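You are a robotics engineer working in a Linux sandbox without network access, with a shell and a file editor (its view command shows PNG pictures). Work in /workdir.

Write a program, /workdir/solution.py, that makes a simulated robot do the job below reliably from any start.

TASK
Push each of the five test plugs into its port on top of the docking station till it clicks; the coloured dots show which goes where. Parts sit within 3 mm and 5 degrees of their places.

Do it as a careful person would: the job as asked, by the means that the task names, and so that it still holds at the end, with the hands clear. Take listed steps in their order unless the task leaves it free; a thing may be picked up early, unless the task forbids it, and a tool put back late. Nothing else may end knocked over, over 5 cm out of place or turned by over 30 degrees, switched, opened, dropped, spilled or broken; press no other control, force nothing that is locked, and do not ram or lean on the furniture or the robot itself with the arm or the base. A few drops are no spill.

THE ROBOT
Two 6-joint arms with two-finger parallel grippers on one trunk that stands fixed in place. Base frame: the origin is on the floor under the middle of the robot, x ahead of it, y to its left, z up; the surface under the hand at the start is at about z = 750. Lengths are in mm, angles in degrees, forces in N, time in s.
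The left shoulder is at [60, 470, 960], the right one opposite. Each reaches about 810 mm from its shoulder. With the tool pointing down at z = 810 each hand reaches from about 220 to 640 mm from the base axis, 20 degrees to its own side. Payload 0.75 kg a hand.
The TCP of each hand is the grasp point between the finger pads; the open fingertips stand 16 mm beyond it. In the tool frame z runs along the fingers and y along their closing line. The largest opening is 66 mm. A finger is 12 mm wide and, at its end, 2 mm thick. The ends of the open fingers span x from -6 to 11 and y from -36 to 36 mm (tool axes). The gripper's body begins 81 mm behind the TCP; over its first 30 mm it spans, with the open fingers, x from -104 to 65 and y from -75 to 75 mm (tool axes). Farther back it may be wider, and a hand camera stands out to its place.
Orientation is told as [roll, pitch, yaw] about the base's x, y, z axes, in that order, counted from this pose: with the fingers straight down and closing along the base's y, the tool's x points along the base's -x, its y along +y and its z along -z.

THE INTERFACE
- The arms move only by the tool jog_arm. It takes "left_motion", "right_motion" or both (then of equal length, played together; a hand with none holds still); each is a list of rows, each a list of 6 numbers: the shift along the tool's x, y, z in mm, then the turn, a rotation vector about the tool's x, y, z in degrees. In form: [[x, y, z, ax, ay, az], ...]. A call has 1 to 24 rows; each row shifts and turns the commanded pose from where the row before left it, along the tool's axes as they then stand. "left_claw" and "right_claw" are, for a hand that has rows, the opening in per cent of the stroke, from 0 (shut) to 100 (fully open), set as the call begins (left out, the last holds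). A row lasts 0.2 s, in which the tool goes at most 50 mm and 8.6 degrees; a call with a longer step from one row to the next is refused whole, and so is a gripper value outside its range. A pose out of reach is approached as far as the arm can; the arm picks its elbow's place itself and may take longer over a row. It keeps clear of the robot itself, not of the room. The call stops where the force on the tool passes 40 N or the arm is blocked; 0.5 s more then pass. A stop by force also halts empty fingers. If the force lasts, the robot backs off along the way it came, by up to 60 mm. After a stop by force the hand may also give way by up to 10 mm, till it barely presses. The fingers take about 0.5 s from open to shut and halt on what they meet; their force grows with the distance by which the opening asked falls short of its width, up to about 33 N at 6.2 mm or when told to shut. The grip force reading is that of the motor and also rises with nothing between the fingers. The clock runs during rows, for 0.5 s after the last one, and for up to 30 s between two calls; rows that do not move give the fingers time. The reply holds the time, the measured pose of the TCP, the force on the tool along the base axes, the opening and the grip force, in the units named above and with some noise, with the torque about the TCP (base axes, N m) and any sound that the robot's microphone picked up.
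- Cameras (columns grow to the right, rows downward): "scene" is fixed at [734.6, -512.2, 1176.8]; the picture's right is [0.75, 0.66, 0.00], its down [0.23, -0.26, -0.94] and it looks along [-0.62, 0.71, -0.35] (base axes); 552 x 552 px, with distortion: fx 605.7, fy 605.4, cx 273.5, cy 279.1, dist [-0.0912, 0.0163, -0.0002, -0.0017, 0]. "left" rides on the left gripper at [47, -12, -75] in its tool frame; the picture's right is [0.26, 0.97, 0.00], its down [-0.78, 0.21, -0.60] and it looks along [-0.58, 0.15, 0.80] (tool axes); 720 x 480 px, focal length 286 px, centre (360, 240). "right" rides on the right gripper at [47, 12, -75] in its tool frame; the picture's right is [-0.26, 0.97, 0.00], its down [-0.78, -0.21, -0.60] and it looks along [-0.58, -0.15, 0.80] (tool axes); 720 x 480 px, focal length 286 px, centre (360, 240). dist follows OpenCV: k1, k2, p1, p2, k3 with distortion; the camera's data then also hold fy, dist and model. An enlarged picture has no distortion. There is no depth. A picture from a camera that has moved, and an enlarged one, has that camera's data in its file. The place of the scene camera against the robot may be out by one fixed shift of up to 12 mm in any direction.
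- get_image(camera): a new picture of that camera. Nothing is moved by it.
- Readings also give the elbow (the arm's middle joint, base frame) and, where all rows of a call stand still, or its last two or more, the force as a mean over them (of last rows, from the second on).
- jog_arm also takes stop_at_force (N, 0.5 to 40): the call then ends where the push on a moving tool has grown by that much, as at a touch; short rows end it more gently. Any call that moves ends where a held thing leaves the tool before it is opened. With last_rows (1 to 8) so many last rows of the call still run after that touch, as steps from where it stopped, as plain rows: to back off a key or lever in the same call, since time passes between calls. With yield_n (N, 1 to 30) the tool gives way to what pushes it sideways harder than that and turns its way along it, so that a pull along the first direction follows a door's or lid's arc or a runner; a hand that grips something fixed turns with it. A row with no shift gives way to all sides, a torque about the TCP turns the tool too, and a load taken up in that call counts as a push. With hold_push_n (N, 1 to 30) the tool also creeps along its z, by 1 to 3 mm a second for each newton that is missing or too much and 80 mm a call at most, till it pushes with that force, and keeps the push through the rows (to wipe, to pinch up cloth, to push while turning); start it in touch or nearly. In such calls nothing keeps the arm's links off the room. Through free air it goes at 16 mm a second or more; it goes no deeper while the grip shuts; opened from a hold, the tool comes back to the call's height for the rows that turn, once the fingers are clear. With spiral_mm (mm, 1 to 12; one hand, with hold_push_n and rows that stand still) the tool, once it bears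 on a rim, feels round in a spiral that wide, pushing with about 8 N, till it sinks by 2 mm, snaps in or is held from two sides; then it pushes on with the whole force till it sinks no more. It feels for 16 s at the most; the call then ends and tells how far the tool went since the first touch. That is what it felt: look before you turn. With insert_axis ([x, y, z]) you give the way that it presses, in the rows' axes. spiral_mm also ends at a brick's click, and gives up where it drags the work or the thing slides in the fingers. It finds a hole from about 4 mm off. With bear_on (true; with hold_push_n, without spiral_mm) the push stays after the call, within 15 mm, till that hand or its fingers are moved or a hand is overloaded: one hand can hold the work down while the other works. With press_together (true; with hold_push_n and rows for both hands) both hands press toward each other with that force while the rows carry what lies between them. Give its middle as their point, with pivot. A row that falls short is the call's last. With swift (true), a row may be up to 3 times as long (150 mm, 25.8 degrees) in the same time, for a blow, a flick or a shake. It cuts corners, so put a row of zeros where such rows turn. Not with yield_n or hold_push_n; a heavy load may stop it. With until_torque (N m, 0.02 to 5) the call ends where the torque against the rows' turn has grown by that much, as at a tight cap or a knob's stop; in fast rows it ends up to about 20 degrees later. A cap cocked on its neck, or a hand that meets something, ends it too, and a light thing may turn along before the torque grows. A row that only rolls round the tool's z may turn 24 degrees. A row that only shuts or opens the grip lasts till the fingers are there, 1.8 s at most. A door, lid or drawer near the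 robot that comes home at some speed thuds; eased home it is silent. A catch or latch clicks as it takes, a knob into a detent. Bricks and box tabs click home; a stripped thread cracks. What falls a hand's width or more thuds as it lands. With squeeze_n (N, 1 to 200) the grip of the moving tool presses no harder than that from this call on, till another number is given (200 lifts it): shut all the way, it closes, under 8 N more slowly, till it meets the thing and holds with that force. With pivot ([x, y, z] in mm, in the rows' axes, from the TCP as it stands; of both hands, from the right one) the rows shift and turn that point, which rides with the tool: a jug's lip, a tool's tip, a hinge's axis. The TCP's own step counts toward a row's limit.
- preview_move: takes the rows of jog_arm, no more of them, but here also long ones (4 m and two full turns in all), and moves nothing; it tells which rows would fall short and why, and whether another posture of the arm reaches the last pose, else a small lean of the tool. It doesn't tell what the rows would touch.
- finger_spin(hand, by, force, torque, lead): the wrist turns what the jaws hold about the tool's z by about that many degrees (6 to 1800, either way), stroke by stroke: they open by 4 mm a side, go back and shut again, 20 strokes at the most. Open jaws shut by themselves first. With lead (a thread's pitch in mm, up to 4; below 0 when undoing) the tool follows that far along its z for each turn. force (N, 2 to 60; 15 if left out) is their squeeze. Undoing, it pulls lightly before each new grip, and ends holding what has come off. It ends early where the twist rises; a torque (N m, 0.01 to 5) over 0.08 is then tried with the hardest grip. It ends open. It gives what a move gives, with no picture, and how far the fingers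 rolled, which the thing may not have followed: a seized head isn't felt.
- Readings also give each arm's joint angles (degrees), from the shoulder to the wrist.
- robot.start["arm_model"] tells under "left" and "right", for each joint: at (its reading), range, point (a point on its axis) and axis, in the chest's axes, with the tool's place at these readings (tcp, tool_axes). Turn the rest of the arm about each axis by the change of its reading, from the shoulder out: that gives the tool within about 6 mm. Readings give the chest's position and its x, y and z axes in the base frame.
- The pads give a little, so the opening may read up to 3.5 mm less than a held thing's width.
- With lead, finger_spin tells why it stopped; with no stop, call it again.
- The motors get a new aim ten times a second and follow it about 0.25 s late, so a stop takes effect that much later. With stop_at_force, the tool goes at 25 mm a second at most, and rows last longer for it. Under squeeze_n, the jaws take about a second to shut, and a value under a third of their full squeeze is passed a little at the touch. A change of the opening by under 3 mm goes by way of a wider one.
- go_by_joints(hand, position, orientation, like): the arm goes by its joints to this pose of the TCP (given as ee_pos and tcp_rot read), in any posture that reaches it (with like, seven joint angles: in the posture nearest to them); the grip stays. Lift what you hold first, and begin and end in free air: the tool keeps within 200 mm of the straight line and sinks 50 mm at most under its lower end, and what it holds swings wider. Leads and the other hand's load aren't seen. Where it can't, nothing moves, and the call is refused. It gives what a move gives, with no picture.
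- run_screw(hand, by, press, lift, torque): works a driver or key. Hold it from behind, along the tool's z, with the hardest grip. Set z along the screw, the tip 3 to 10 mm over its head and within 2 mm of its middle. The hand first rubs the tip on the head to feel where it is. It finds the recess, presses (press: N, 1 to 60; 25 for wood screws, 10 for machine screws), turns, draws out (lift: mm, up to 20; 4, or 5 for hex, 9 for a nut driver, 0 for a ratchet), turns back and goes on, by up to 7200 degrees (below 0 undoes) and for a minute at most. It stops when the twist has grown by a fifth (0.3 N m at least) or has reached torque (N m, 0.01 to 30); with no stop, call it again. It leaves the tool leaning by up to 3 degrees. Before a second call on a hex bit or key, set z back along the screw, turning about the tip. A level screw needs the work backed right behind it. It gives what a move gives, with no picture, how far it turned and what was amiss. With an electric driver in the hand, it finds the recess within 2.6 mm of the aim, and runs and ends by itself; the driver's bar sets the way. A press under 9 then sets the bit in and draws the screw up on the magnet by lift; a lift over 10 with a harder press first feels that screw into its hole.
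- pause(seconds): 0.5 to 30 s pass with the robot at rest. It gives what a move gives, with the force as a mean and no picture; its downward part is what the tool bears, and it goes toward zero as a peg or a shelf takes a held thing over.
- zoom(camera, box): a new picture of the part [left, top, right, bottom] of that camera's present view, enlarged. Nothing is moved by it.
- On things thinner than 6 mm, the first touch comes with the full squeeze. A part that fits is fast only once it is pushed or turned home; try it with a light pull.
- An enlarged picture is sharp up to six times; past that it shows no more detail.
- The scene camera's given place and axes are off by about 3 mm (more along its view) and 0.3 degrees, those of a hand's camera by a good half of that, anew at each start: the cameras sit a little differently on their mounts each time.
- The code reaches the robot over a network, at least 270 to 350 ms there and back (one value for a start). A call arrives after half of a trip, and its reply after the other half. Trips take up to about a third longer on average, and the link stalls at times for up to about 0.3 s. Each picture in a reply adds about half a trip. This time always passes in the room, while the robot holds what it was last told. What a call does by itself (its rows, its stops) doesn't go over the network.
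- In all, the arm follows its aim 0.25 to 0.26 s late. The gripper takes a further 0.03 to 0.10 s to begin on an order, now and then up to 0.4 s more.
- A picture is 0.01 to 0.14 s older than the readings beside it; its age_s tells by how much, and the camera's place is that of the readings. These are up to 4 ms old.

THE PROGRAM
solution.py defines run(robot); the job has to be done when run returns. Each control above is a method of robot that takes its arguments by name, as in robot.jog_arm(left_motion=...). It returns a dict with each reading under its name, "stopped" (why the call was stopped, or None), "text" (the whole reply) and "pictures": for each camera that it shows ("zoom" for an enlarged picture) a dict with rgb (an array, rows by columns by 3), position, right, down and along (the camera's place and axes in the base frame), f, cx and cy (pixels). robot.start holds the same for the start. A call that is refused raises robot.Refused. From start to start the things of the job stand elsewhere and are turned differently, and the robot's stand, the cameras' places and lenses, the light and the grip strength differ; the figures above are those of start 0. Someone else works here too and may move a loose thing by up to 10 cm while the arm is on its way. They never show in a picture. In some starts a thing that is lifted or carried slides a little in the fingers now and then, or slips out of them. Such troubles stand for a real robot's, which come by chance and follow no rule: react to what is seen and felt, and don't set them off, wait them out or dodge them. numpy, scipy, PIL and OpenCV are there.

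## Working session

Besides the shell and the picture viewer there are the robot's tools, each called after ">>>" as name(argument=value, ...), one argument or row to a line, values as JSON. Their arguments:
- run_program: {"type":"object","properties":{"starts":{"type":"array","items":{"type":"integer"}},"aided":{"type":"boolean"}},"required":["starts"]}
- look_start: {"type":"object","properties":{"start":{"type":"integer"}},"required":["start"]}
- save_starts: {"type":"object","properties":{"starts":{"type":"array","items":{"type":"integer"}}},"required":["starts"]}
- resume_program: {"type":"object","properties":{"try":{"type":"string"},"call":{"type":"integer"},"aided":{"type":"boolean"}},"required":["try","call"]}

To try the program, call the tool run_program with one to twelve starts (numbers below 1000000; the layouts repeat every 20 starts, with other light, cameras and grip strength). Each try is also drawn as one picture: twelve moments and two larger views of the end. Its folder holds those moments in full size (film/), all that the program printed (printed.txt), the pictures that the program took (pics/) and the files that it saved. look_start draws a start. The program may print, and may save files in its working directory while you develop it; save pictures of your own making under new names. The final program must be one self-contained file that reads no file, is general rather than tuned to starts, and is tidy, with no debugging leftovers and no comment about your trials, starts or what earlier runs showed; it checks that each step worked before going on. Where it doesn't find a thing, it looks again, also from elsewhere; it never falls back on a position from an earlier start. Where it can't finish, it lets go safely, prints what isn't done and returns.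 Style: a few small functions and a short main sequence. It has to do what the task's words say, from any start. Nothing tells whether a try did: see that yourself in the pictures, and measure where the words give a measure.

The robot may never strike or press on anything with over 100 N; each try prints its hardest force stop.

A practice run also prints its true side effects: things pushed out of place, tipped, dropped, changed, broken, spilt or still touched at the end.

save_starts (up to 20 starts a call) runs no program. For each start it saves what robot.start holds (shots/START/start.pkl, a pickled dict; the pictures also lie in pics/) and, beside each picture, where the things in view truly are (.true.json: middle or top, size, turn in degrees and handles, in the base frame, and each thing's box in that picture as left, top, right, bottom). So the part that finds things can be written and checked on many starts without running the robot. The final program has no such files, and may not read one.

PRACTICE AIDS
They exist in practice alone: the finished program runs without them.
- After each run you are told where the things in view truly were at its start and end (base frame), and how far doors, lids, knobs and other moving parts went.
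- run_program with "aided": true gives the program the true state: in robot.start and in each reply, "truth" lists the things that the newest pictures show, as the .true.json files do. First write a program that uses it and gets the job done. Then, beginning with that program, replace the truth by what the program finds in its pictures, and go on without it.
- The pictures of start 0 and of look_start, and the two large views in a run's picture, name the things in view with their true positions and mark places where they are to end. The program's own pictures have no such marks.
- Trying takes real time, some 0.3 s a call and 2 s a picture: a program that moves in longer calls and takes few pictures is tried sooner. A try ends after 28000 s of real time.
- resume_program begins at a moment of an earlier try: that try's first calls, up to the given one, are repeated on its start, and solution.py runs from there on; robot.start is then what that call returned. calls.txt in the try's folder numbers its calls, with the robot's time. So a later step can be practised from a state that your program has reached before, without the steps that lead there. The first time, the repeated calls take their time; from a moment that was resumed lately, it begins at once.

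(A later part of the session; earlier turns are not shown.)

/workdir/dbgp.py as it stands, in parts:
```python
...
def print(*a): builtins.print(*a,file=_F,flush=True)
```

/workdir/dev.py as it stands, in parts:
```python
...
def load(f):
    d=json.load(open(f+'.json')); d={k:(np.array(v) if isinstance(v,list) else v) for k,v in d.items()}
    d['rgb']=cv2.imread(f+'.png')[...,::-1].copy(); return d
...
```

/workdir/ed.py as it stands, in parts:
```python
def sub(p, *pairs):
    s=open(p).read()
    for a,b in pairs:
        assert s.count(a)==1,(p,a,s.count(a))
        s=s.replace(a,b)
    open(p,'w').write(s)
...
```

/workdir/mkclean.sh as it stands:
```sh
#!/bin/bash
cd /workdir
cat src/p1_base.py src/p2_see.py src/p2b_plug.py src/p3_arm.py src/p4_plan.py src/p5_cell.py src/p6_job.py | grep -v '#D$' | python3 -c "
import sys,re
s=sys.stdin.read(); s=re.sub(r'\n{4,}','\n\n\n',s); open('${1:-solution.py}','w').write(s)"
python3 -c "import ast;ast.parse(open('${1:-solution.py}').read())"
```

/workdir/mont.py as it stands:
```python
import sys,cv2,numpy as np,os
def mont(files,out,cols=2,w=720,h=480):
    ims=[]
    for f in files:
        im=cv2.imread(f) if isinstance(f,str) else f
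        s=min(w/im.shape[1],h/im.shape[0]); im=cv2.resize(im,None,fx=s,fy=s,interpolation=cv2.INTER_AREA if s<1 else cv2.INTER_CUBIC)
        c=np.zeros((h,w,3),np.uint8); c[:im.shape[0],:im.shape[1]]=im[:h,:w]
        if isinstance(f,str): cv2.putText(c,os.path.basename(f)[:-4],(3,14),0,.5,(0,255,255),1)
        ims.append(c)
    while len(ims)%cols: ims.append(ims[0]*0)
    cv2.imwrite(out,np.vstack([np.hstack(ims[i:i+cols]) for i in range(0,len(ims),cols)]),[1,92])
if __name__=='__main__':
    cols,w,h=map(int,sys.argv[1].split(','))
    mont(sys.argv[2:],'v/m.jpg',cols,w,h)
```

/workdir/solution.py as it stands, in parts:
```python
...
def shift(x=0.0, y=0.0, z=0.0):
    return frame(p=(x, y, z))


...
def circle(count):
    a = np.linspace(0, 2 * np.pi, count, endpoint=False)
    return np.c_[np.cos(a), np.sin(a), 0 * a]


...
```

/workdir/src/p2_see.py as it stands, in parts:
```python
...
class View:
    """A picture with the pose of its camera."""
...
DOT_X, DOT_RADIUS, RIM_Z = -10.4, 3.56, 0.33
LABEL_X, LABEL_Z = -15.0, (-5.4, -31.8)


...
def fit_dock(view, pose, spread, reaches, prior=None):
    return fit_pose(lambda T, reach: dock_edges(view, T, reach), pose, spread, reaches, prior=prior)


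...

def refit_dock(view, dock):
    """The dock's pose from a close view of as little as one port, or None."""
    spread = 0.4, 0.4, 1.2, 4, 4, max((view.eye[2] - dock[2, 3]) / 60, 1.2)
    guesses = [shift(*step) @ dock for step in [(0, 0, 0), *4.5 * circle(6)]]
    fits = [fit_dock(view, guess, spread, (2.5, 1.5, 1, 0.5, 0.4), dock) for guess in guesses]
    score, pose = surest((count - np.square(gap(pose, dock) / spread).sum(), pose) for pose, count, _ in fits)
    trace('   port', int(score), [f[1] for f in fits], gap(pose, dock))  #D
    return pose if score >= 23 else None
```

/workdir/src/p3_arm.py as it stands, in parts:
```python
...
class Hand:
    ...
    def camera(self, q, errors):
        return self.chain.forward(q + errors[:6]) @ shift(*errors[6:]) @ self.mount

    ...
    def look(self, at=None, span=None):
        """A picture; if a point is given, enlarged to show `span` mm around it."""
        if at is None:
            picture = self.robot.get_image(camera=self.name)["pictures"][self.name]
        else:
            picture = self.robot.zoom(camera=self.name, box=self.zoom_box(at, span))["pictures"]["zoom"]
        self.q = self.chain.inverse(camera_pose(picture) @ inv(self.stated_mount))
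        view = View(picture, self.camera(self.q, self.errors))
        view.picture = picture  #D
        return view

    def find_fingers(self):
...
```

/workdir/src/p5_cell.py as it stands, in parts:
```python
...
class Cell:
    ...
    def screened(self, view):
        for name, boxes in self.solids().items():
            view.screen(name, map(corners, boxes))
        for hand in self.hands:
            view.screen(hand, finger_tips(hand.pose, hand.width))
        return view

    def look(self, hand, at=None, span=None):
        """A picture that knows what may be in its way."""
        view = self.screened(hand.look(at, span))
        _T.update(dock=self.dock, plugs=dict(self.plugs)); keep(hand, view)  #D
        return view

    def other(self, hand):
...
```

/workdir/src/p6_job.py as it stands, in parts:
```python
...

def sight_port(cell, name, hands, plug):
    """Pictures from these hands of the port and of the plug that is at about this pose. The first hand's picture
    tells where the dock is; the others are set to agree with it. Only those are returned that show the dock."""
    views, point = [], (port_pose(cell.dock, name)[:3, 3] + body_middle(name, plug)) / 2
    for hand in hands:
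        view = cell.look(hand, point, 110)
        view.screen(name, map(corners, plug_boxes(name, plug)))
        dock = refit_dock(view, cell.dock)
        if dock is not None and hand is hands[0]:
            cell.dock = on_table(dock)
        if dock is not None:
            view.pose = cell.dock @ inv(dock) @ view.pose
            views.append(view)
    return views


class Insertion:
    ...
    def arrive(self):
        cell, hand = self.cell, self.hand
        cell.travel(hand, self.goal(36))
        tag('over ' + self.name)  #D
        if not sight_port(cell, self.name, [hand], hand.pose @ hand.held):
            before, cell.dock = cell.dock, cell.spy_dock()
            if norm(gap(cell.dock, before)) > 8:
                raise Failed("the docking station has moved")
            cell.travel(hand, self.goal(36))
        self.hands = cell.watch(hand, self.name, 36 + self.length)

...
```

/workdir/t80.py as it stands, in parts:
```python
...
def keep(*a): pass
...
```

```bash
cd /workdir; cat ed.py; python3 - <<'E'
from ed import sub
sub('src/p2_see.py',
 ('LABEL_X, LABEL_Z = -15.0, (-5.4, -31.8)\n',
  'LABEL_X, LABEL_Z = -15.0, (-5.4, -31.8)\n'
  '# Where a fit of the dock begins, from its supposed place: to follow it, and to pick it up anew.\n'
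  'NEAR_STEPS = [(0, 0, 0), *4.5 * circle(6)]\n'
  'WIDE_STEPS = [(0, 0, 0), *3.5 * circle(6), *7 * circle(12), *10.5 * circle(18)]\n'),
 ('def refit_dock(view, dock):','def refit_dock(view, dock, steps):'),
 ('''    guesses = [shift(*step) @ dock for step in [(0, 0, 0), *4.5 * circle(6)]]
    fits = [fit_dock(view, guess, spread, (2.5, 1.5, 1, 0.5, 0.4), dock) for guess in guesses]
''','''    fits = [fit_dock(view, shift(*step) @ dock, spread, (2.5, 1.5, 1, 0.5, 0.4), dock) for step in steps]
'''))
sub('src/p6_job.py',
 ('def sight_port(cell, name, hands, plug):','def sight_port(cell, name, hands, plug, steps=NEAR_STEPS):'),
 ('refit_dock(view, cell.dock)','refit_dock(view, cell.dock, steps)'),
 ('if not sight_port(cell, self.name, [hand], hand.pose @ hand.held):','if not sight_port(cell, self.name, [hand], hand.pose @ hand.held, WIDE_STEPS):'),
 ('the docking station has moved','the docking station is not where it seemed'))
sub('src/p3_arm.py',
 ('''        view = View(picture, self.camera(self.q, self.errors))
        view.picture = picture  #D
        return view
''','''        view = View(picture, self.camera(self.q, self.errors)); view.picture = picture; return view  #D
        return View(picture, self.camera(self.q, self.errors))
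'''))
sub('src/p5_cell.py',
 ('''        view = self.screened(hand.look(at, span))
        _T.update(dock=self.dock, plugs=dict(self.plugs)); keep(hand, view)  #D
        return view
''','''        view = self.screened(hand.look(at, span)); _T.update(dock=self.dock, plugs=dict(self.plugs)); keep(hand, view); return view  #D
        return self.screened(hand.look(at, span))
'''))
E
./mkclean.sh; diff good_032.py solution.py; awk 'length>120' solution.py | wc -l; python3 -c "import solution"; cp solution.py cand_036.py
```

```text
def sub(p, *pairs):
    s=open(p).read()
    for a,b in pairs:
        assert s.count(a)==1,(p,a,s.count(a))
        s=s.replace(a,b)
    open(p,'w').write(s)
def cut(p, start, end, new):
    s=open(p).read(); a=s.index(start); b=s.index(end,a) if end else len(s)
    open(p,'w').write(s[:a]+new+s[b:])
267a268,270
> # Where a fit of the dock begins, from its supposed place: to follow it, and to pick it up anew.
> NEAR_STEPS = [(0, 0, 0), *4.5 * circle(6)]
> WIDE_STEPS = [(0, 0, 0), *3.5 * circle(6), *7 * circle(12), *10.5 * circle(18)]
357c360
< def refit_dock(view, dock):
---
> def refit_dock(view, dock, steps):
360,361c363
<     guesses = [shift(*step) @ dock for step in [(0, 0, 0), *4.5 * circle(6)]]
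<     fits = [fit_dock(view, guess, spread, (2.5, 1.5, 1, 0.5, 0.4), dock) for guess in guesses]
---
>     fits = [fit_dock(view, shift(*step) @ dock, spread, (2.5, 1.5, 1, 0.5, 0.4), dock) for step in steps]
806,807c808
<         view = View(picture, self.camera(self.q, self.errors))
<         return view
---
>         return View(picture, self.camera(self.q, self.errors))
1281,1282c1282
<         view = self.screened(hand.look(at, span))
<         return view
---
>         return self.screened(hand.look(at, span))
1534c1534
< def sight_port(cell, name, hands, plug):
---
> def sight_port(cell, name, hands, plug, steps=NEAR_STEPS):
1541c1541
<         dock = refit_dock(view, cell.dock)
---
>         dock = refit_dock(view, cell.dock, steps)
1583c1583
<         if not sight_port(cell, self.name, [hand], hand.pose @ hand.held):
---
>         if not sight_port(cell, self.name, [hand], hand.pose @ hand.held, WIDE_STEPS):
1586c1586
<                 raise Failed("the docking station has moved")
---
>                 raise Failed("the docking station is not where it seemed")
0
```

>>> run_program(
  starts=[701010,702131,703252,704373,705494,706615,707736,708857,709978,711099],
)

```text
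start 701010: the program ran to its end; ended at 941 s after 392 calls; force stops 0; side effects: none; picture: runs/037_start701010/film.png
truly, at the start (base frame, mm): red usb test plug middle [448.0, 39.0, 784.0], turned 2.0 degrees; yellow video test plug middle [434.0, 101.0, 768.0], turned -118.0 degrees; green network test plug middle [302.0, -37.0, 771.0], turned 155.0 degrees; blue charging test plug middle [368.0, 36.0, 783.0], turned 2.0 degrees; white audio test plug middle [481.0, 91.0, 755.0], turned 26.0 degrees; docking station middle [360.0, -145.0, 797.0], turned -90.0 degrees; test plug rack middle [408.0, 38.0, 761.0], turned 2.0 degrees; kitchen scale tare button middle [584.0, -240.0, 769.0], slid to -0.0 (shut 0.0, open 2.0); microfibre cloth middle [613.0, 88.0, 753.0]; kitchen scale middle [670.0, -185.0, 759.0], turned -90.0 degrees
truly, at the end (base frame, mm): red usb test plug middle [360.0, -57.0, 849.0], turned -91.0 degrees; yellow video test plug middle [360.0, -101.0, 846.0], turned -90.0 degrees; green network test plug middle [360.0, -145.0, 845.0], turned 89.0 degrees; blue charging test plug middle [360.0, -189.0, 847.0], turned -90.0 degrees; white audio test plug middle [360.0, -233.0, 843.0], turned 85.0 degrees; docking station middle [360.0, -145.0, 797.0], turned -90.0 degrees; laptop bottom cover middle [610.0, 393.0, 752.0], turned -95.0 degrees; kitchen scale tare button middle [584.0, -240.0, 769.0], slid to -0.0 (shut 0.0, open 2.0)
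truly, parts that move: kitchen scale tare button slides from 0 (shut) to 2 (open) mm: -0 at the start, -0 to -0 on the way, -0 at the end; fume fan switch slides from 0 (shut) to 12 (open) mm: 0 at the start, 0 to 0 on the way, 0 at the end; fume fan rotor turns from 0 (shut) to 360 (open) degrees: -0 at the start, -0 to -0 on the way, -0 at the end
All five plugs clicked home.

start 702131: the program ran to its end; ended at 1188 s after 472 calls; force stops 0; side effects: none; picture: runs/037_start702131/film.png
truly, at the start (base frame, mm): red usb test plug middle [534.0, 83.0, 784.0], turned -5.0 degrees; yellow video test plug middle [346.0, 92.0, 768.0], turned -82.0 degrees; green network test plug middle [439.0, 180.0, 771.0], turned -134.0 degrees; blue charging test plug middle [455.0, 90.0, 783.0], turned -5.0 degrees; white audio test plug middle [533.0, 200.0, 755.0], turned -89.0 degrees; docking station middle [460.0, -95.0, 797.0], turned -90.0 degrees; test plug rack middle [494.0, 86.0, 761.0], turned -5.0 degrees; kitchen scale tare button middle [684.0, -190.0, 769.0], slid to -0.0 (shut 0.0, open 2.0)
truly, at the end (base frame, mm): red usb test plug middle [460.0, -7.0, 849.0], turned -90.0 degrees; yellow video test plug middle [460.0, -51.0, 846.0], turned -90.0 degrees; green network test plug middle [460.0, -95.0, 845.0], turned 89.0 degrees; blue charging test plug middle [460.0, -139.0, 848.0], turned 90.0 degrees; white audio test plug middle [460.0, -183.0, 843.0], turned 146.0 degrees; docking station middle [460.0, -95.0, 797.0], turned -90.0 degrees; test plug rack middle [494.0, 85.0, 761.0], turned -5.0 degrees
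truly, parts that move: kitchen scale tare button slides from 0 (shut) to 2 (open) mm: -0 at the start, -0 to -0 on the way, -0 at the end; fume fan switch slides from 0 (shut) to 12 (open) mm: 0 at the start, 0 to 0 on the way, 0 at the end; fume fan rotor turns from 0 (shut) to 360 (open) degrees: -0 at the start, -0 to -0 on the way, -0 at the end; drives drawer slides from 0 (shut) to 380 (open) mm: 0 at the start, 0 to 0 on the way, 0 at the end
The white plug: the fingers did not close on it squarely.
The white plug: it did not show where it had been.
The white plug: it did not show where it had been.
All five plugs clicked home.

start 703252: the program ran to its end; ended at 1061 s after 444 calls; force stops 0; side effects: none; picture: runs/037_start703252/film.png
truly, at the start (base frame, mm): red usb test plug middle [479.0, 27.0, 784.0], turned 6.0 degrees; yellow video test plug middle [330.0, 55.0, 760.0], turned 3.0 degrees; green network test plug middle [476.0, 108.0, 771.0], turned 30.0 degrees; blue charging test plug middle [399.0, 19.0, 783.0], turned 6.0 degrees; white audio test plug middle [284.0, -129.0, 755.0], turned 116.0 degrees; docking station middle [410.0, -195.0, 797.0], turned -90.0 degrees; test plug rack middle [439.0, 23.0, 761.0], turned 6.0 degrees; kitchen scale tare button middle [634.0, -290.0, 769.0], slid to -0.0 (shut 0.0, open 2.0); microfibre cloth middle [663.0, 38.0, 753.0]
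truly, at the end (base frame, mm): red usb test plug middle [410.0, -109.0, 849.0], turned -90.0 degrees; yellow video test plug middle [410.0, -153.0, 846.0], turned 90.0 degrees; green network test plug middle [410.0, -197.0, 845.0], turned -90.0 degrees; blue charging test plug middle [410.0, -241.0, 847.0], turned 90.0 degrees; white audio test plug middle [409.0, -285.0, 843.0], turned 149.0 degrees; docking station middle [410.0, -197.0, 797.0], turned -90.0 degrees; kitchen scale tare button middle [634.0, -290.0, 769.0], slid to -0.0 (shut 0.0, open 2.0); laptop bottom cover middle [660.0, 343.0, 752.0], turned -95.0 degrees
truly, parts that move: kitchen scale tare button slides from 0 (shut) to 2 (open) mm: -0 at the start, -0 to -0 on the way, -0 at the end; fume fan switch slides from 0 (shut) to 12 (open) mm: 0 at the start, 0 to 0 on the way, 0 at the end; fume fan rotor turns from 0 (shut) to 360 (open) degrees: -0 at the start, -0 to -0 on the way, -0 at the end
All five plugs clicked home.

start 704373: the program ran to its end; ended at 1055 s after 455 calls; force stops 0; side effects: none; picture: runs/037_start704373/film.png
truly, at the start (base frame, mm): red usb test plug middle [461.0, 45.0, 784.0], turned -9.0 degrees; yellow video test plug middle [420.0, 132.0, 768.0], turned -158.0 degrees; green network test plug middle [308.0, -29.0, 771.0], turned -50.0 degrees; blue charging test plug middle [382.0, 58.0, 783.0], turned -9.0 degrees; white audio test plug middle [349.0, 141.0, 755.0], turned 10.0 degrees; docking station middle [410.0, -145.0, 797.0], turned -90.0 degrees; test plug rack middle [422.0, 51.0, 761.0], turned -9.0 degrees; kitchen scale tare button middle [634.0, -240.0, 769.0], slid to -0.0 (shut 0.0, open 2.0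)
truly, at the end (base frame, mm): red usb test plug middle [410.0, -53.0, 849.0], turned -90.0 degrees; yellow video test plug middle [410.0, -97.0, 846.0], turned 90.0 degrees; green network test plug middle [410.0, -141.0, 845.0], turned 88.0 degrees; blue charging test plug middle [410.0, -185.0, 847.0], turned 90.0 degrees; white audio test plug middle [410.0, -229.0, 843.0], turned 89.0 degrees; docking station middle [410.0, -141.0, 797.0], turned -90.0 degrees; laptop bottom cover middle [660.0, 393.0, 752.0], turned -95.0 degrees; kitchen scale tare button middle [634.0, -240.0, 769.0], slid to -0.0 (shut 0.0, open 2.0); test plug rack middle [421.0, 52.0, 761.0], turned -9.0 degrees
truly, parts that move: kitchen scale tare button slides from 0 (shut) to 2 (open) mm: -0 at the start, -0 to -0 on the way, -0 at the end; fume fan switch slides from 0 (shut) to 12 (open) mm: 0 at the start, 0 to 0 on the way, 0 at the end
The green plug: it has slid in the fingers.
All five plugs clicked home.

start 705494: the program ran to its end; ended at 1129 s after 496 calls; force stops 0; side effects: none; picture: runs/037_start705494/film.png
truly, at the start (base frame, mm): red usb test plug middle [386.0, 44.0, 784.0], turned 0.0 degrees; yellow video test plug middle [306.0, 121.0, 768.0], turned -95.0 degrees; green network test plug middle [467.0, 125.0, 771.0], turned 113.0 degrees; blue charging test plug middle [306.0, 44.0, 783.0], turned 0.0 degrees; white audio test plug middle [486.0, 74.0, 755.0], turned -150.0 degrees; docking station middle [360.0, -145.0, 797.0], turned -90.0 degrees; test plug rack middle [346.0, 44.0, 761.0], turned 0.0 degrees; kitchen scale tare button middle [584.0, -240.0, 769.0], slid to -0.0 (shut 0.0, open 2.0); microfibre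 cloth middle [613.0, 88.0, 753.0]; laptop bottom cover middle [610.0, 393.0, 752.0], turned -95.0 degrees; kitchen scale middle [670.0, -185.0, 759.0], turned -90.0 degrees
truly, at the end (base frame, mm): red usb test plug middle [360.0, -55.0, 849.0], turned -90.0 degrees; yellow video test plug middle [360.0, -99.0, 846.0], turned 90.0 degrees; green network test plug middle [360.0, -142.0, 845.0], turned 90.0 degrees; blue charging test plug middle [360.0, -187.0, 847.0], turned 88.0 degrees; white audio test plug middle [359.0, -231.0, 843.0], turned 2.0 degrees; docking station middle [360.0, -143.0, 797.0], turned -90.0 degrees; laptop bottom cover middle [610.0, 393.0, 752.0], turned -95.0 degrees; kitchen scale tare button middle [584.0, -240.0, 769.0], slid to -0.0 (shut 0.0, open 2.0); test plug rack middle [346.0, 45.0, 761.0], turned 1.0 degrees
truly, parts that move: kitchen scale tare button slides from 0 (shut) to 2 (open) mm: -0 at the start, -0 to -0 on the way, -0 at the end; fume fan rotor turns from 0 (shut) to 360 (open) degrees: -0 at the start, -0 to -0 on the way, -0 at the end; fume fan switch slides from 0 (shut) to 12 (open) mm: 0 at the start, 0 to 0 on the way, 0 at the end
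All five plugs clicked home.

start 706615: the program ran to its end; ended at 1081 s after 410 calls; force stops 0; side effects: none; picture: runs/037_start706615/film.png
truly, at the start (base frame, mm): red usb test plug middle [407.0, 5.0, 784.0], turned 0.0 degrees; yellow video test plug middle [361.0, -33.0, 768.0], turned 40.0 degrees; green network test plug middle [283.0, -49.0, 771.0], turned -68.0 degrees; blue charging test plug middle [327.0, 5.0, 783.0], turned 0.0 degrees; white audio test plug middle [477.0, 5.0, 755.0], turned 172.0 degrees; docking station middle [360.0, -195.0, 797.0], turned -90.0 degrees; test plug rack middle [367.0, 5.0, 761.0], turned 0.0 degrees; kitchen scale tare button middle [584.0, -290.0, 769.0], slid to -0.0 (shut 0.0, open 2.0)
truly, at the end (base frame, mm): red usb test plug middle [359.0, -108.0, 849.0], turned 90.0 degrees; yellow video test plug middle [360.0, -152.0, 846.0], turned 90.0 degrees; green network test plug middle [360.0, -196.0, 845.0], turned -89.0 degrees; blue charging test plug middle [360.0, -240.0, 847.0], turned 91.0 degrees; white audio test plug middle [360.0, -284.0, 843.0], turned -166.0 degrees; docking station middle [360.0, -196.0, 797.0], turned -90.0 degrees; kitchen scale tare button middle [584.0, -290.0, 769.0], slid to -0.0 (shut 0.0, open 2.0); laptop bottom cover middle [610.0, 343.0, 752.0], turned -95.0 degrees
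truly, parts that move: kitchen scale tare button slides from 0 (shut) to 2 (open) mm: -0 at the start, -0 to -0 on the way, -0 at the end; tools drawer slides from 0 (shut) to 380 (open) mm: 0 at the start, 0 to 0 on the way, 0 at the end; cables drawer slides from 0 (shut) to 380 (open) mm: 0 at the start, 0 to 0 on the way, 0 at the end; drives drawer slides from 0 (shut) to 380 (open) mm: 0 at the start, 0 to 0 on the way, 0 at the end; fume fan switch slides from 0 (shut) to 12 (open) mm: 0 at the start, 0 to 0 on the way, 0 at the end; fume fan rotor turns from 0 (shut) to 360 (open) degrees: -0 at the start, -0 to -0 on the way, -0 at the end
The white plug: the fingers did not close on it squarely.
The white plug: it did not show where it had been.
All five plugs clicked home.

start 707736: the program ran to its end; ended at 1058 s after 429 calls; force stops 0; side effects: none; picture: runs/037_start707736/film.png
truly, at the start (base frame, mm): red usb test plug middle [490.0, 112.0, 784.0], turned 2.0 degrees; yellow video test plug middle [557.0, 41.0, 768.0], turned -72.0 degrees; green network test plug middle [564.0, 210.0, 771.0], turned 161.0 degrees; blue charging test plug middle [410.0, 109.0, 783.0], turned 2.0 degrees; white audio test plug middle [565.0, -43.0, 755.0], turned 97.0 degrees; docking station middle [460.0, -95.0, 797.0], turned -90.0 degrees; test plug rack middle [450.0, 110.0, 761.0], turned 2.0 degrees; kitchen scale tare button middle [684.0, -190.0, 769.0], slid to -0.0 (shut 0.0, open 2.0)
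truly, at the end (base frame, mm): red usb test plug middle [460.0, -7.0, 849.0], turned -89.0 degrees; yellow video test plug middle [460.0, -51.0, 846.0], turned -89.0 degrees; green network test plug middle [460.0, -95.0, 845.0], turned 90.0 degrees; blue charging test plug middle [460.0, -139.0, 847.0], turned 91.0 degrees; white audio test plug middle [460.0, -183.0, 843.0], turned 119.0 degrees; docking station middle [460.0, -95.0, 797.0], turned -90.0 degrees; test plug rack middle [450.0, 109.0, 761.0], turned 2.0 degrees
truly, parts that move: kitchen scale tare button slides from 0 (shut) to 2 (open) mm: -0 at the start, -0 to -0 on the way, -0 at the end; cables drawer slides from 0 (shut) to 380 (open) mm: 0 at the start, 0 to 0 on the way, 0 at the end; fume fan rotor turns from 0 (shut) to 360 (open) degrees: -0 at the start, -0 to -0 on the way, -0 at the end; fume fan switch slides from 0 (shut) to 12 (open) mm: 0 at the start, 0 to 0 on the way, 0 at the end
The white plug: it did not show where it had been.
All five plugs clicked home.

start 708857: the program ran to its end; ended at 851 s after 369 calls; force stops 0; side effects: none; picture: runs/037_start708857/film.png
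truly, at the start (base frame, mm): red usb test plug middle [407.0, 55.0, 784.0], turned 0.0 degrees; yellow video test plug middle [449.0, -88.0, 768.0], turned 106.0 degrees; green network test plug middle [273.0, 112.0, 771.0], turned 163.0 degrees; blue charging test plug middle [327.0, 55.0, 783.0], turned 0.0 degrees; white audio test plug middle [471.0, -118.0, 755.0], turned -72.0 degrees; test plug rack middle [367.0, 55.0, 761.0], turned 0.0 degrees; docking station middle [360.0, -145.0, 797.0], turned -90.0 degrees; microfibre cloth middle [613.0, 88.0, 753.0]; kitchen scale tare button middle [584.0, -240.0, 769.0], slid to -0.0 (shut 0.0, open 2.0)
truly, at the end (base frame, mm): red usb test plug middle [360.0, -58.0, 849.0], turned -90.0 degrees; yellow video test plug middle [360.0, -102.0, 846.0], turned 90.0 degrees; green network test plug middle [360.0, -146.0, 844.0], turned -90.0 degrees; blue charging test plug middle [360.0, -190.0, 847.0], turned 90.0 degrees; white audio test plug middle [360.0, -233.0, 843.0], turned 68.0 degrees; docking station middle [360.0, -145.0, 797.0], turned -90.0 degrees; laptop bottom cover middle [610.0, 393.0, 752.0], turned -95.0 degrees; kitchen scale tare button middle [584.0, -240.0, 769.0], slid to -0.0 (shut 0.0, open 2.0); test plug rack middle [367.0, 55.0, 761.0], turned 0.0 degrees
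truly, parts that move: kitchen scale tare button slides from 0 (shut) to 2 (open) mm: -0 at the start, -0 to -0 on the way, -0 at the end; fume fan switch slides from 0 (shut) to 12 (open) mm: 0 at the start, 0 to 0 on the way, 0 at the end; fume fan rotor turns from 0 (shut) to 360 (open) degrees: -0 at the start, -0 to -0 on the way, -0 at the end
All five plugs clicked home.

start 709978: the program ran to its end; ended at 864 s after 368 calls; force stops 0; side effects: none; picture: runs/037_start709978/film.png
truly, at the start (base frame, mm): red usb test plug middle [411.0, 125.0, 784.0], turned 5.0 degrees; yellow video test plug middle [449.0, 202.0, 768.0], turned -172.0 degrees; green network test plug middle [435.0, 7.0, 771.0], turned 32.0 degrees; blue charging test plug middle [331.0, 119.0, 783.0], turned 5.0 degrees; white audio test plug middle [415.0, 27.0, 756.0], turned 95.0 degrees; docking station middle [360.0, -95.0, 797.0], turned -90.0 degrees; test plug rack middle [371.0, 122.0, 761.0], turned 5.0 degrees; kitchen scale tare button middle [584.0, -190.0, 769.0], slid to -0.0 (shut 0.0, open 2.0); kitchen scale middle [670.0, -135.0, 759.0], turned -90.0 degrees; microfibre cloth middle [613.0, 138.0, 753.0]; laptop bottom cover middle [610.0, 443.0, 752.0], turned -95.0 degrees
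truly, at the end (base frame, mm): red usb test plug middle [360.0, -9.0, 849.0], turned -90.0 degrees; yellow video test plug middle [360.0, -53.0, 846.0], turned -90.0 degrees; green network test plug middle [360.0, -97.0, 844.0], turned -89.0 degrees; blue charging test plug middle [360.0, -141.0, 847.0], turned -90.0 degrees; white audio test plug middle [360.0, -185.0, 843.0], turned 11.0 degrees; docking station middle [360.0, -97.0, 797.0], turned -90.0 degrees; laptop bottom cover middle [610.0, 443.0, 752.0], turned -95.0 degrees; test plug rack middle [370.0, 121.0, 761.0], turned 5.0 degrees; kitchen scale tare button middle [584.0, -190.0, 769.0], slid to -0.0 (shut 0.0, open 2.0)
truly, parts that move: kitchen scale tare button slides from 0 (shut) to 2 (open) mm: -0 at the start, -0 to -0 on the way, -0 at the end; fume fan switch slides from 0 (shut) to 12 (open) mm: 0 at the start, 0 to 0 on the way, 0 at the end; fume fan rotor turns from 0 (shut) to 360 (open) degrees: -0 at the start, -0 to -0 on the way, -0 at the end
All five plugs clicked home.

start 711099: the program ran to its end; ended at 765 s after 326 calls; force stops 0; side effects: none; picture: runs/037_start711099/film.png
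truly, at the start (base frame, mm): red usb test plug middle [407.0, 105.0, 784.0], turned 0.0 degrees; yellow video test plug middle [433.0, 53.0, 768.0], turned -45.0 degrees; green network test plug middle [258.0, 196.0, 771.0], turned 99.0 degrees; blue charging test plug middle [327.0, 105.0, 783.0], turned 0.0 degrees; white audio test plug middle [457.0, 169.0, 755.0], turned -157.0 degrees; docking station middle [360.0, -95.0, 797.0], turned -90.0 degrees; test plug rack middle [367.0, 105.0, 761.0], turned 0.0 degrees; kitchen scale tare button middle [584.0, -190.0, 769.0], slid to -0.0 (shut 0.0, open 2.0); laptop bottom cover middle [610.0, 443.0, 752.0], turned -95.0 degrees; kitchen scale middle [670.0, -135.0, 759.0], turned -90.0 degrees; microfibre cloth middle [613.0, 138.0, 753.0]
truly, at the end (base frame, mm): red usb test plug middle [360.0, -7.0, 849.0], turned -91.0 degrees; yellow video test plug middle [360.0, -51.0, 846.0], turned -91.0 degrees; green network test plug middle [360.0, -95.0, 844.0], turned -91.0 degrees; blue charging test plug middle [360.0, -139.0, 847.0], turned -91.0 degrees; white audio test plug middle [360.0, -183.0, 843.0], turned 52.0 degrees; docking station middle [360.0, -95.0, 797.0], turned -90.0 degrees; laptop bottom cover middle [610.0, 443.0, 752.0], turned -95.0 degrees; test plug rack middle [367.0, 103.0, 761.0], turned 1.0 degrees; kitchen scale tare button middle [584.0, -190.0, 769.0], slid to -0.0 (shut 0.0, open 2.0)
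truly, parts that move: kitchen scale tare button slides from 0 (shut) to 2 (open) mm: -0 at the start, -0 to -0 on the way, -0 at the end; fume fan switch slides from 0 (shut) to 12 (open) mm: 0 at the start, 0 to 0 on the way, 0 at the end; fume fan rotor turns from 0 (shut) to 360 (open) degrees: -0 at the start, -0 to -0 on the way, -0 at the end
All five plugs clicked home.
```

```bash
cd /workdir; cmp solution.py cand_036.py && cp solution.py good_037.py && echo same; python3 - <<'E'
import glob,os
from mont import mont
for r in ('037_start702131','037_start706615'):
    fs=sorted(glob.glob(f'runs/{r}/pics/*.png')); print(r,len(fs),' '.join(os.path.basename(f)[:5] for f in fs))
fs=sorted(glob.glob('runs/037_start702131/pics/*_zoom.png'))[-10:-8]+sorted(glob.glob('runs/037_start701010/pics/*_zoom.png'))[-10:-8]
mont(fs,'v/m.jpg',2,720,480)
E
```

```text
same
037_start702131 125 000_l 000_r 000_s 001_z 003_z 004_z 007_z 010_r 012_r 016_r 020_r 026_l 030_l 034_l 037_l 038_z 039_z 040_z 042_z 043_z 046_l 054_r 056_r 065_z 068_z 075_z 080_z 084_z 085_z 089_z 090_z 102_z 103_z 107_z 108_z 111_z 112_z 124_z 127_z 133_z 139_z 144_z 145_z 148_z 149_z 155_z 156_z 168_z 169_z 171_z 172_z 176_z 177_z 188_z 191_z 197_z 202_z 207_z 208_z 220_z 221_z 228_z 229_z 231_z 232_z 244_z 247_z 254_z 259_z 273_z 276_z 289_z 296_l 297_z 298_z 299_z 300_z 305_z 308_z 315_z 319_z 334_z 340_r 341_z 345_z 349_z 356_z 361_z 374_z 379_z 386_z 392_z 396_z 397_z 400_z 401_z 403_z 404_z 417_z 420_z 426_z 433_z 448_z 453_z 460_z 465_z 471_z 472_z 483_z 484_z 495_z 496_z 498_z 499_z 513_z 514_z 515_z 516_z 517_z 518_z 519_z 520_z 521_z 522_z 523_z
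037_start706615 122 000_l 000_r 000_s 001_z 004_z 005_z 008_z 011_r 013_r 017_r 021_r 028_l 032_l 036_l 039_l 040_z 041_z 042_z 044_z 045_z 048_l 054_r 056_r 057_z 064_z 068_z 074_z 078_z 084_z 085_z 091_z 092_z 095_z 096_z 110_z 114_z 121_z 125_z 130_z 131_z 143_z 144_z 147_z 148_z 151_z 152_z 164_z 167_z 172_z 178_z 183_z 184_z 195_z 196_z 199_z 200_z 212_z 215_z 238_z 245_l 246_z 247_z 248_z 249_z 250_z 251_z 252_z 253_z 255_l 256_z 258_z 259_z 260_z 261_z 262_z 263_z 264_z 271_r 272_z 273_z 281_z 284_z 291_z 298_z 313_z 316_z 323_z 330_z 334_r 343_z 344_z 355_z 356_z 358_z 359_z 363_z 364_z 375_z 378_z 384_z 389_z 393_z 394_z 405_z 406_z 418_z 419_z 430_z 431_z 433_z 434_z 448_z 449_z 450_z 451_z 452_z 453_z 454_z 455_z 456_z 457_z 459_z
```

View /workdir/v/m.jpg

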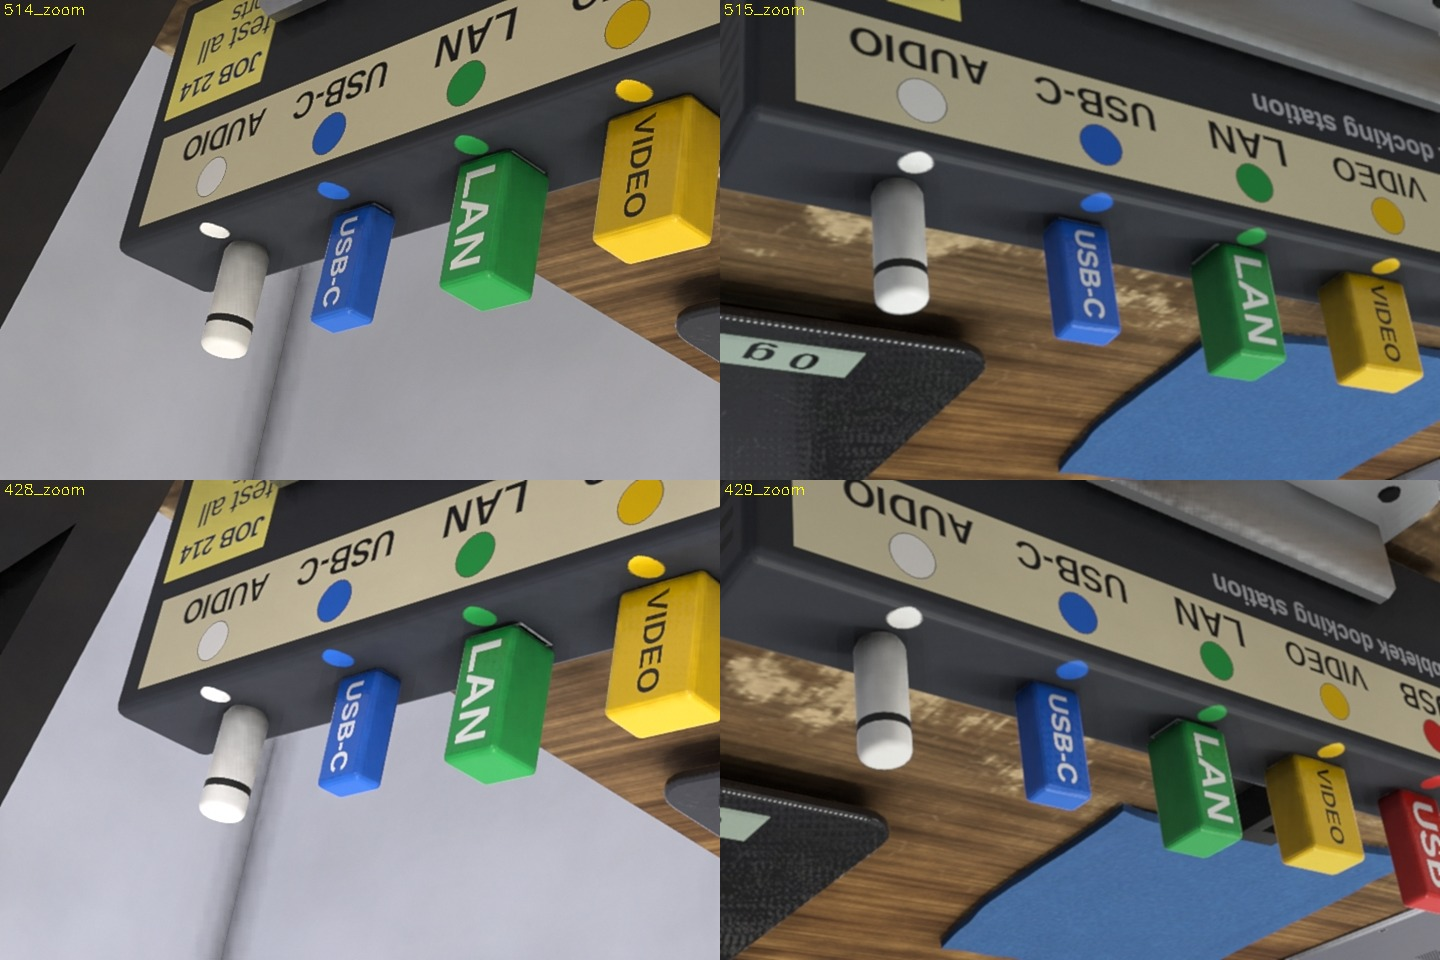

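```bash
cd /workdir; python3 - <<'E'
import glob,re,numpy as np,collections
home=dict(red=849,yellow=846,green=845,blue=847,white=843)
C=collections.defaultdict(collections.Counter); I=collections.defaultdict(list)
for f in sorted(glob.glob('runs/0[1-3]*/dbg.txt')):
    if f[5:8]<'016': continue
    L=open(f).read().splitlines(); pend=None
    for i,l in enumerate(L):
        w=l.split()
        if len(w)>4 and w[1] in('FELT','PUSHED','THUMB'): pend=(w[2],w[4]=='True',w[1])
        if len(w)>4 and w[1]=='INPORT':
            g=np.array(l[l.index('[')+1:l.index(']')].split(),float); pend=(w[2],'inport',g[5])
        m=re.search(r'TRUTH \[\(\[([-\d., ]+)\], ([-\d.]+), (\d+)',l)
        if m and pend:
            z=eval(m.group(1))[2]-home[pend[0]]
            if pend[1]=='inport': I[pend[0],int(z)].append(pend[2])
            else:
                C[pend[0],pend[1]][int(z)]+=1
                if pend[1] and z>0: print(f,i,pend,z,'tilt',m.group(3))
            pend=None
for k in sorted(C): print(k,sorted(C[k].items()))
for k in sorted(I): v=np.array(I[k]); print(k,len(v),v.mean().round(2),v.std().round(2),v.min(),v.max())
E
grep -h -o "heard:.*" runs/0[23]*/dbg.txt | sed 's/[0-9.]\+/N/g' | cut -c1-120 | sort | uniq -c | sort -rn | head
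```

```text
runs/016_start11/dbg.txt 1518 ('blue', True, 'FELT') 1.0 tilt 1
runs/017_start3/dbg.txt 606 ('yellow', True, 'FELT') 1.0 tilt 2
runs/018_start22/dbg.txt 476 ('red', True, 'FELT') 1.0 tilt 3
runs/018_start28/dbg.txt 634 ('blue', True, 'FELT') 1.0 tilt 4
runs/018_start28/dbg.txt 760 ('yellow', True, 'FELT') 1.0 tilt 0
runs/020_start1048/dbg.txt 355 ('blue', True, 'FELT') 1.0 tilt 1
runs/020_start3052/dbg.txt 1460 ('white', True, 'FELT') 1.0 tilt 5
runs/020_start5051/dbg.txt 995 ('red', True, 'FELT') 1.0 tilt 1
runs/021_start3052/dbg.txt 912 ('blue', True, 'FELT') 1.0 tilt 2
runs/021_start7011/dbg.txt 581 ('blue', True, 'FELT') 1.0 tilt 2
runs/031_start2036/dbg.txt 572 ('blue', True, 'FELT') 1.0 tilt 2
('blue', False) [(6, 1), (7, 2)]
('blue', True) [(0, 44), (1, 6)]
('green', False) [(4, 1)]
('green', True) [(-1, 12), (0, 35)]
('red', True) [(-1, 1), (0, 40), (1, 2)]
('white', False) [(4, 1), (5, 3), (6, 2), (11, 1), (13, 1)]
('white', True) [(0, 44), (1, 1)]
('yellow', False) [(1, 1)]
('yellow', True) [(0, 42), (1, 2)]
('blue', 0) 40 1.24 0.16 0.91 1.74
('blue', 1) 7 2.13 0.18 1.95 2.52
('green', -1) 1 0.03 0.0 0.03 0.03
('green', 0) 46 0.22 0.13 -0.01 0.52
('red', -1) 1 0.17 0.0 0.17 0.17
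('red', 0) 44 0.37 0.1 0.2 0.65
('red', 1) 2 1.58 0.23 1.35 1.81
('white', 0) 46 -0.68 0.07 -0.86 -0.46
('yellow', 0) 45 0.48 0.18 0.17 0.83
('yellow', 1) 2 1.43 0.14 1.29 1.57
    100 heard: snap
      5 heard: snap | stops so far: N, the hardest at N N
      1 heard: thud
```

```bash
cd /workdir; for r in 016_start11 018_start28 020_start1048 021_start3052 021_start7011 031_start2036; do echo "## $r"; grep -A1 "INPORT blue\|THUMB\|FELT blue" runs/$r/dbg.txt | grep -v "^--\|== \|jog" | cut -c1-150; tail -1 runs/$r/printed.txt; done
```

```text
## 016_start11
1194.6    FELT blue True True [ 0.47  0.46 -5.9 ]
1232.7    INPORT blue 0.82 2 [ 0.55 -0.22  3.88 -0.2  -0.34  2.03]
1232.7    TRUTH [([459.0, -141.0, 848.0], 93.0, 1)] dock [[460.0, -97.0, 797.0]]
All five plugs clicked home.
## 018_start28
 260.1    FELT blue False False [ 7.76 -4.52  1.48]
 300.1    FELT blue False False [-5.2  -0.95  2.81]
 360.9    FELT blue False False [-0.72 -1.95  4.13]
 491.9    FELT blue True True [-0.81  1.67 -3.65]
 856.0    INPORT blue 0.79 2 [-0.32  0.45  0.65 -0.08 -0.14  1.23]
 856.0    TRUTH [([410.0, -135.0, 847.0], 90.0, 0)] dock [[410.0, -91.0, 797.0]]
All five plugs clicked home.
## 020_start1048
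 266.1    FELT blue - True [ 0.52 -1.43 -4.59]
 673.0    INPORT blue 0.79 2 [-2.43  0.71 -0.02 -0.1  -0.    2.52]
 673.0    TRUTH [([410.0, -141.0, 848.0], -90.0, 2)] dock [[410.0, -97.0, 797.0]]
 711.6    INPORT blue 0.93 2 [-2.82  0.82  0.35 -0.16 -0.1   2.16]
 711.6    TRUTH [([410.0, -141.0, 848.0], -90.0, 2)] dock [[410.0, -97.0, 797.0]]
 722.3    THUMB blue 12 False
 749.3    INPORT blue 0.8 2 [ 0.08  0.68 -0.08 -0.06  0.1   1.1 ]
 749.3    TRUTH [([410.0, -141.0, 847.0], -90.0, 0)] dock [[410.0, -97.0, 797.0]]
All five plugs clicked home.
## 021_start3052
 740.2    FELT blue - True [-0.07  0.81 -4.89]
1057.5    INPORT blue 0.85 2 [ 0.05  1.    2.72 -0.18 -0.2   2.02]
1057.5    TRUTH [([410.0, -241.0, 848.0], 90.0, 0)] dock [[410.0, -197.0, 797.0]]
All five plugs clicked home.
## 021_start7011
 451.8    FELT blue - True [ 0.26 -1.03 -5.72]
 771.2    INPORT blue 0.8 2 [-0.28  0.49  0.54 -0.18  0.19  1.95]
 771.2    TRUTH [([460.0, -139.0, 848.0], 90.0, 0)] dock [[460.0, -95.0, 797.0]]
All five plugs clicked home.
## 031_start2036
 454.9    FELT blue - True [-1.04 -2.03 -5.92]
 859.6    INPORT blue 0.8 2 [-1.59  0.58  0.95 -0.14 -0.07  2.22]
 859.6    TRUTH [([460.0, -139.0, 848.0], 90.0, 1)] dock [[460.0, -95.0, 797.0]]
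 899.0    INPORT blue 0.89 2 [-1.95  0.68  0.82 -0.2  -0.2   2.01]
 899.0    TRUTH [([460.0, -139.0, 848.0], 90.0, 1)] dock [[460.0, -95.0, 797.0]]
 915.2    THUMB blue 12 False
 941.0    INPORT blue 0.8 2 [-0.13  1.23  0.95 -0.13 -0.03  1.06]
 941.0    TRUTH [([460.0, -139.0, 847.0], 90.0, 0)] dock [[460.0, -95.0, 797.0]]
All five plugs clicked home.
```

```bash
cd /workdir; A=runs/037_start702131/pics; B=runs/037_start706615/pics; python3 mont.py 4,400,267 $A/273_zoom.png $A/276_zoom.png $A/289_zoom.png $A/300_zoom.png $A/305_zoom.png $A/319_zoom.png $A/334_zoom.png $A/341_zoom.png $B/212_zoom.png $B/215_zoom.png $B/238_zoom.png $B/245_left.png $B/271_right.png $B/273_zoom.png $B/281_zoom.png $B/291_zoom.png
```

```text
(no output)
```

View /workdir/v/m.jpg

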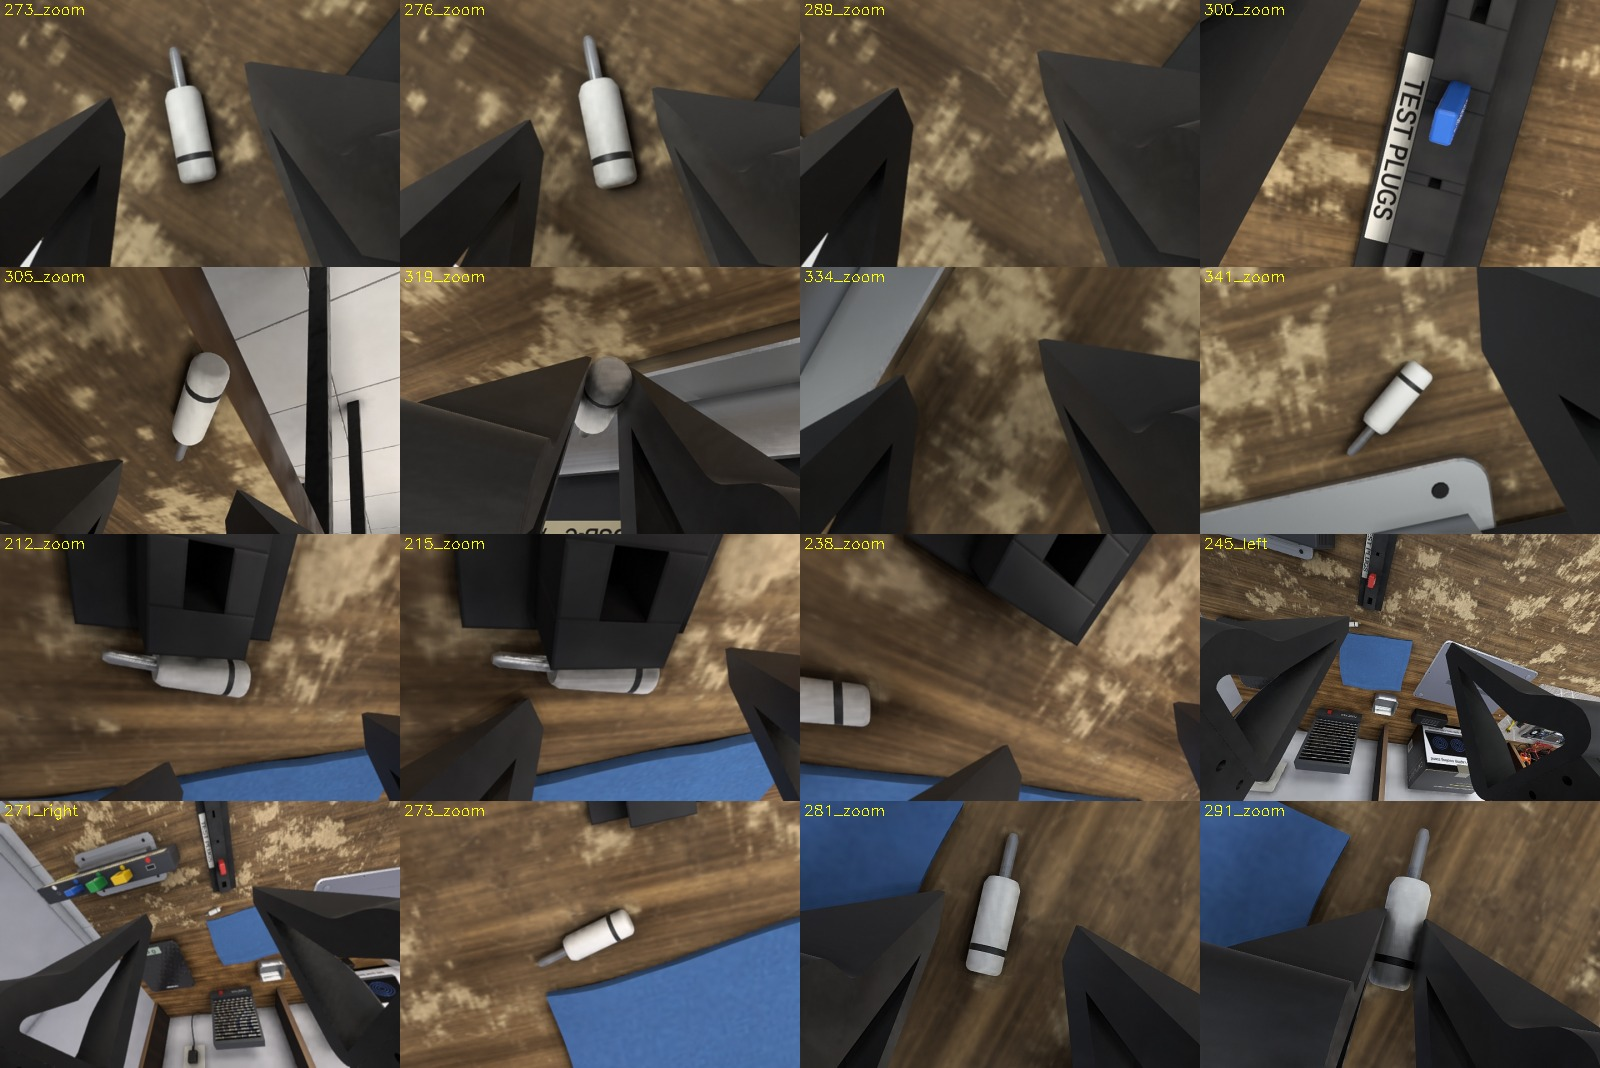

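```bash
cd /workdir; python3 - <<'E'
import json,numpy as np
A='runs/037_start702131/pics/'
def at(n,u,v,z=755.5):
    j=json.load(open(A+f'{n}_zoom.json')); d=np.array(j['right'])*(u-j['cx'])/j['f']+np.array(j['down'])*(v-j['cy'])/j['f']+np.array(j['along']); p=np.array(j['position']); return (p+d*(z-p[2])/d[2]).round(), p, j['along']
k=1.8
print(273,at(273,190*k,135*k)); print(276,at(276,(608-400)*k,135*k)); print(289,at(289,360,240)); print(305,at(305,200*k,(398-267)*k)); print(319,at(319,360,240,790)); print(334,at(334,360,240)); print(341,at(341,(1398-1200)*k,(398-267)*k))
E
grep -n "" runs/037_start702131/calls.txt | sed -n 232,262p | cut -d: -f2 | tr '\n' ';'; python3 mont.py 4,400,267 runs/037_start702131/pics/{296_left,297_zoom,298_zoom,299_zoom,308_zoom,315_zoom,340_right,345_zoom}.png
```

```text
273 (array([379., 152., 756.]), array([370.6, 126.4, 885.6]), [-0.025, 0.1293, -0.9913])
276 (array([378., 152., 756.]), array([365.7, 129.1, 860.9]), [-0.0205, 0.1368, -0.9904])
289 (array([379., 152., 756.]), array([367.3, 130.4, 891.2]), [-0.0187, 0.138, -0.9902])
305 (array([321., 193., 756.]), array([276.7, 129.2, 841. ]), [0.5334, 0.7378, -0.4137])
319 (array([381., -98., 790.]), array([310.4, -36. , 840. ]), [0.7216, -0.5923, -0.3584])
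334 (array([384., -92., 756.]), array([363.2, -87.3, 888.5]), [0.1046, 0.0983, -0.9896])
341 (array([391., -39., 756.]), array([ 295.9,  -80.7, 1115. ]), [0.3706, -0.1473, -0.917])
232 564.4 s jog_arm;233 564.8 s zoom;234 569.5 s jog_arm;235 571.2 s jog_arm;236 571.6 s zoom;237 573.4 s jog_arm;238 576.1 s jog_arm;239 577.6 s jog_arm;240 579.3 s jog_arm;241 581.1 s jog_arm;242 582.9 s jog_arm;243 585.1 s jog_arm;244 586.5 s jog_arm;245 589.2 s jog_arm;246 590.7 s jog_arm;247 593.9 s jog_arm;248 594.2 s zoom;249 604.8 s jog_arm;250 610.5 s jog_arm;251 616.1 s jog_arm;252 620.4 s jog_arm;253 622.1 s jog_arm;254 622.4 s get_image;255 624.1 s zoom;256 626.9 s zoom;257 630.0 s zoom;258 632.7 s zoom;259 646.8 s jog_arm;260 651.3 s jog_arm;261 654.2 s jog_arm;262 654.6 s zoom;
```

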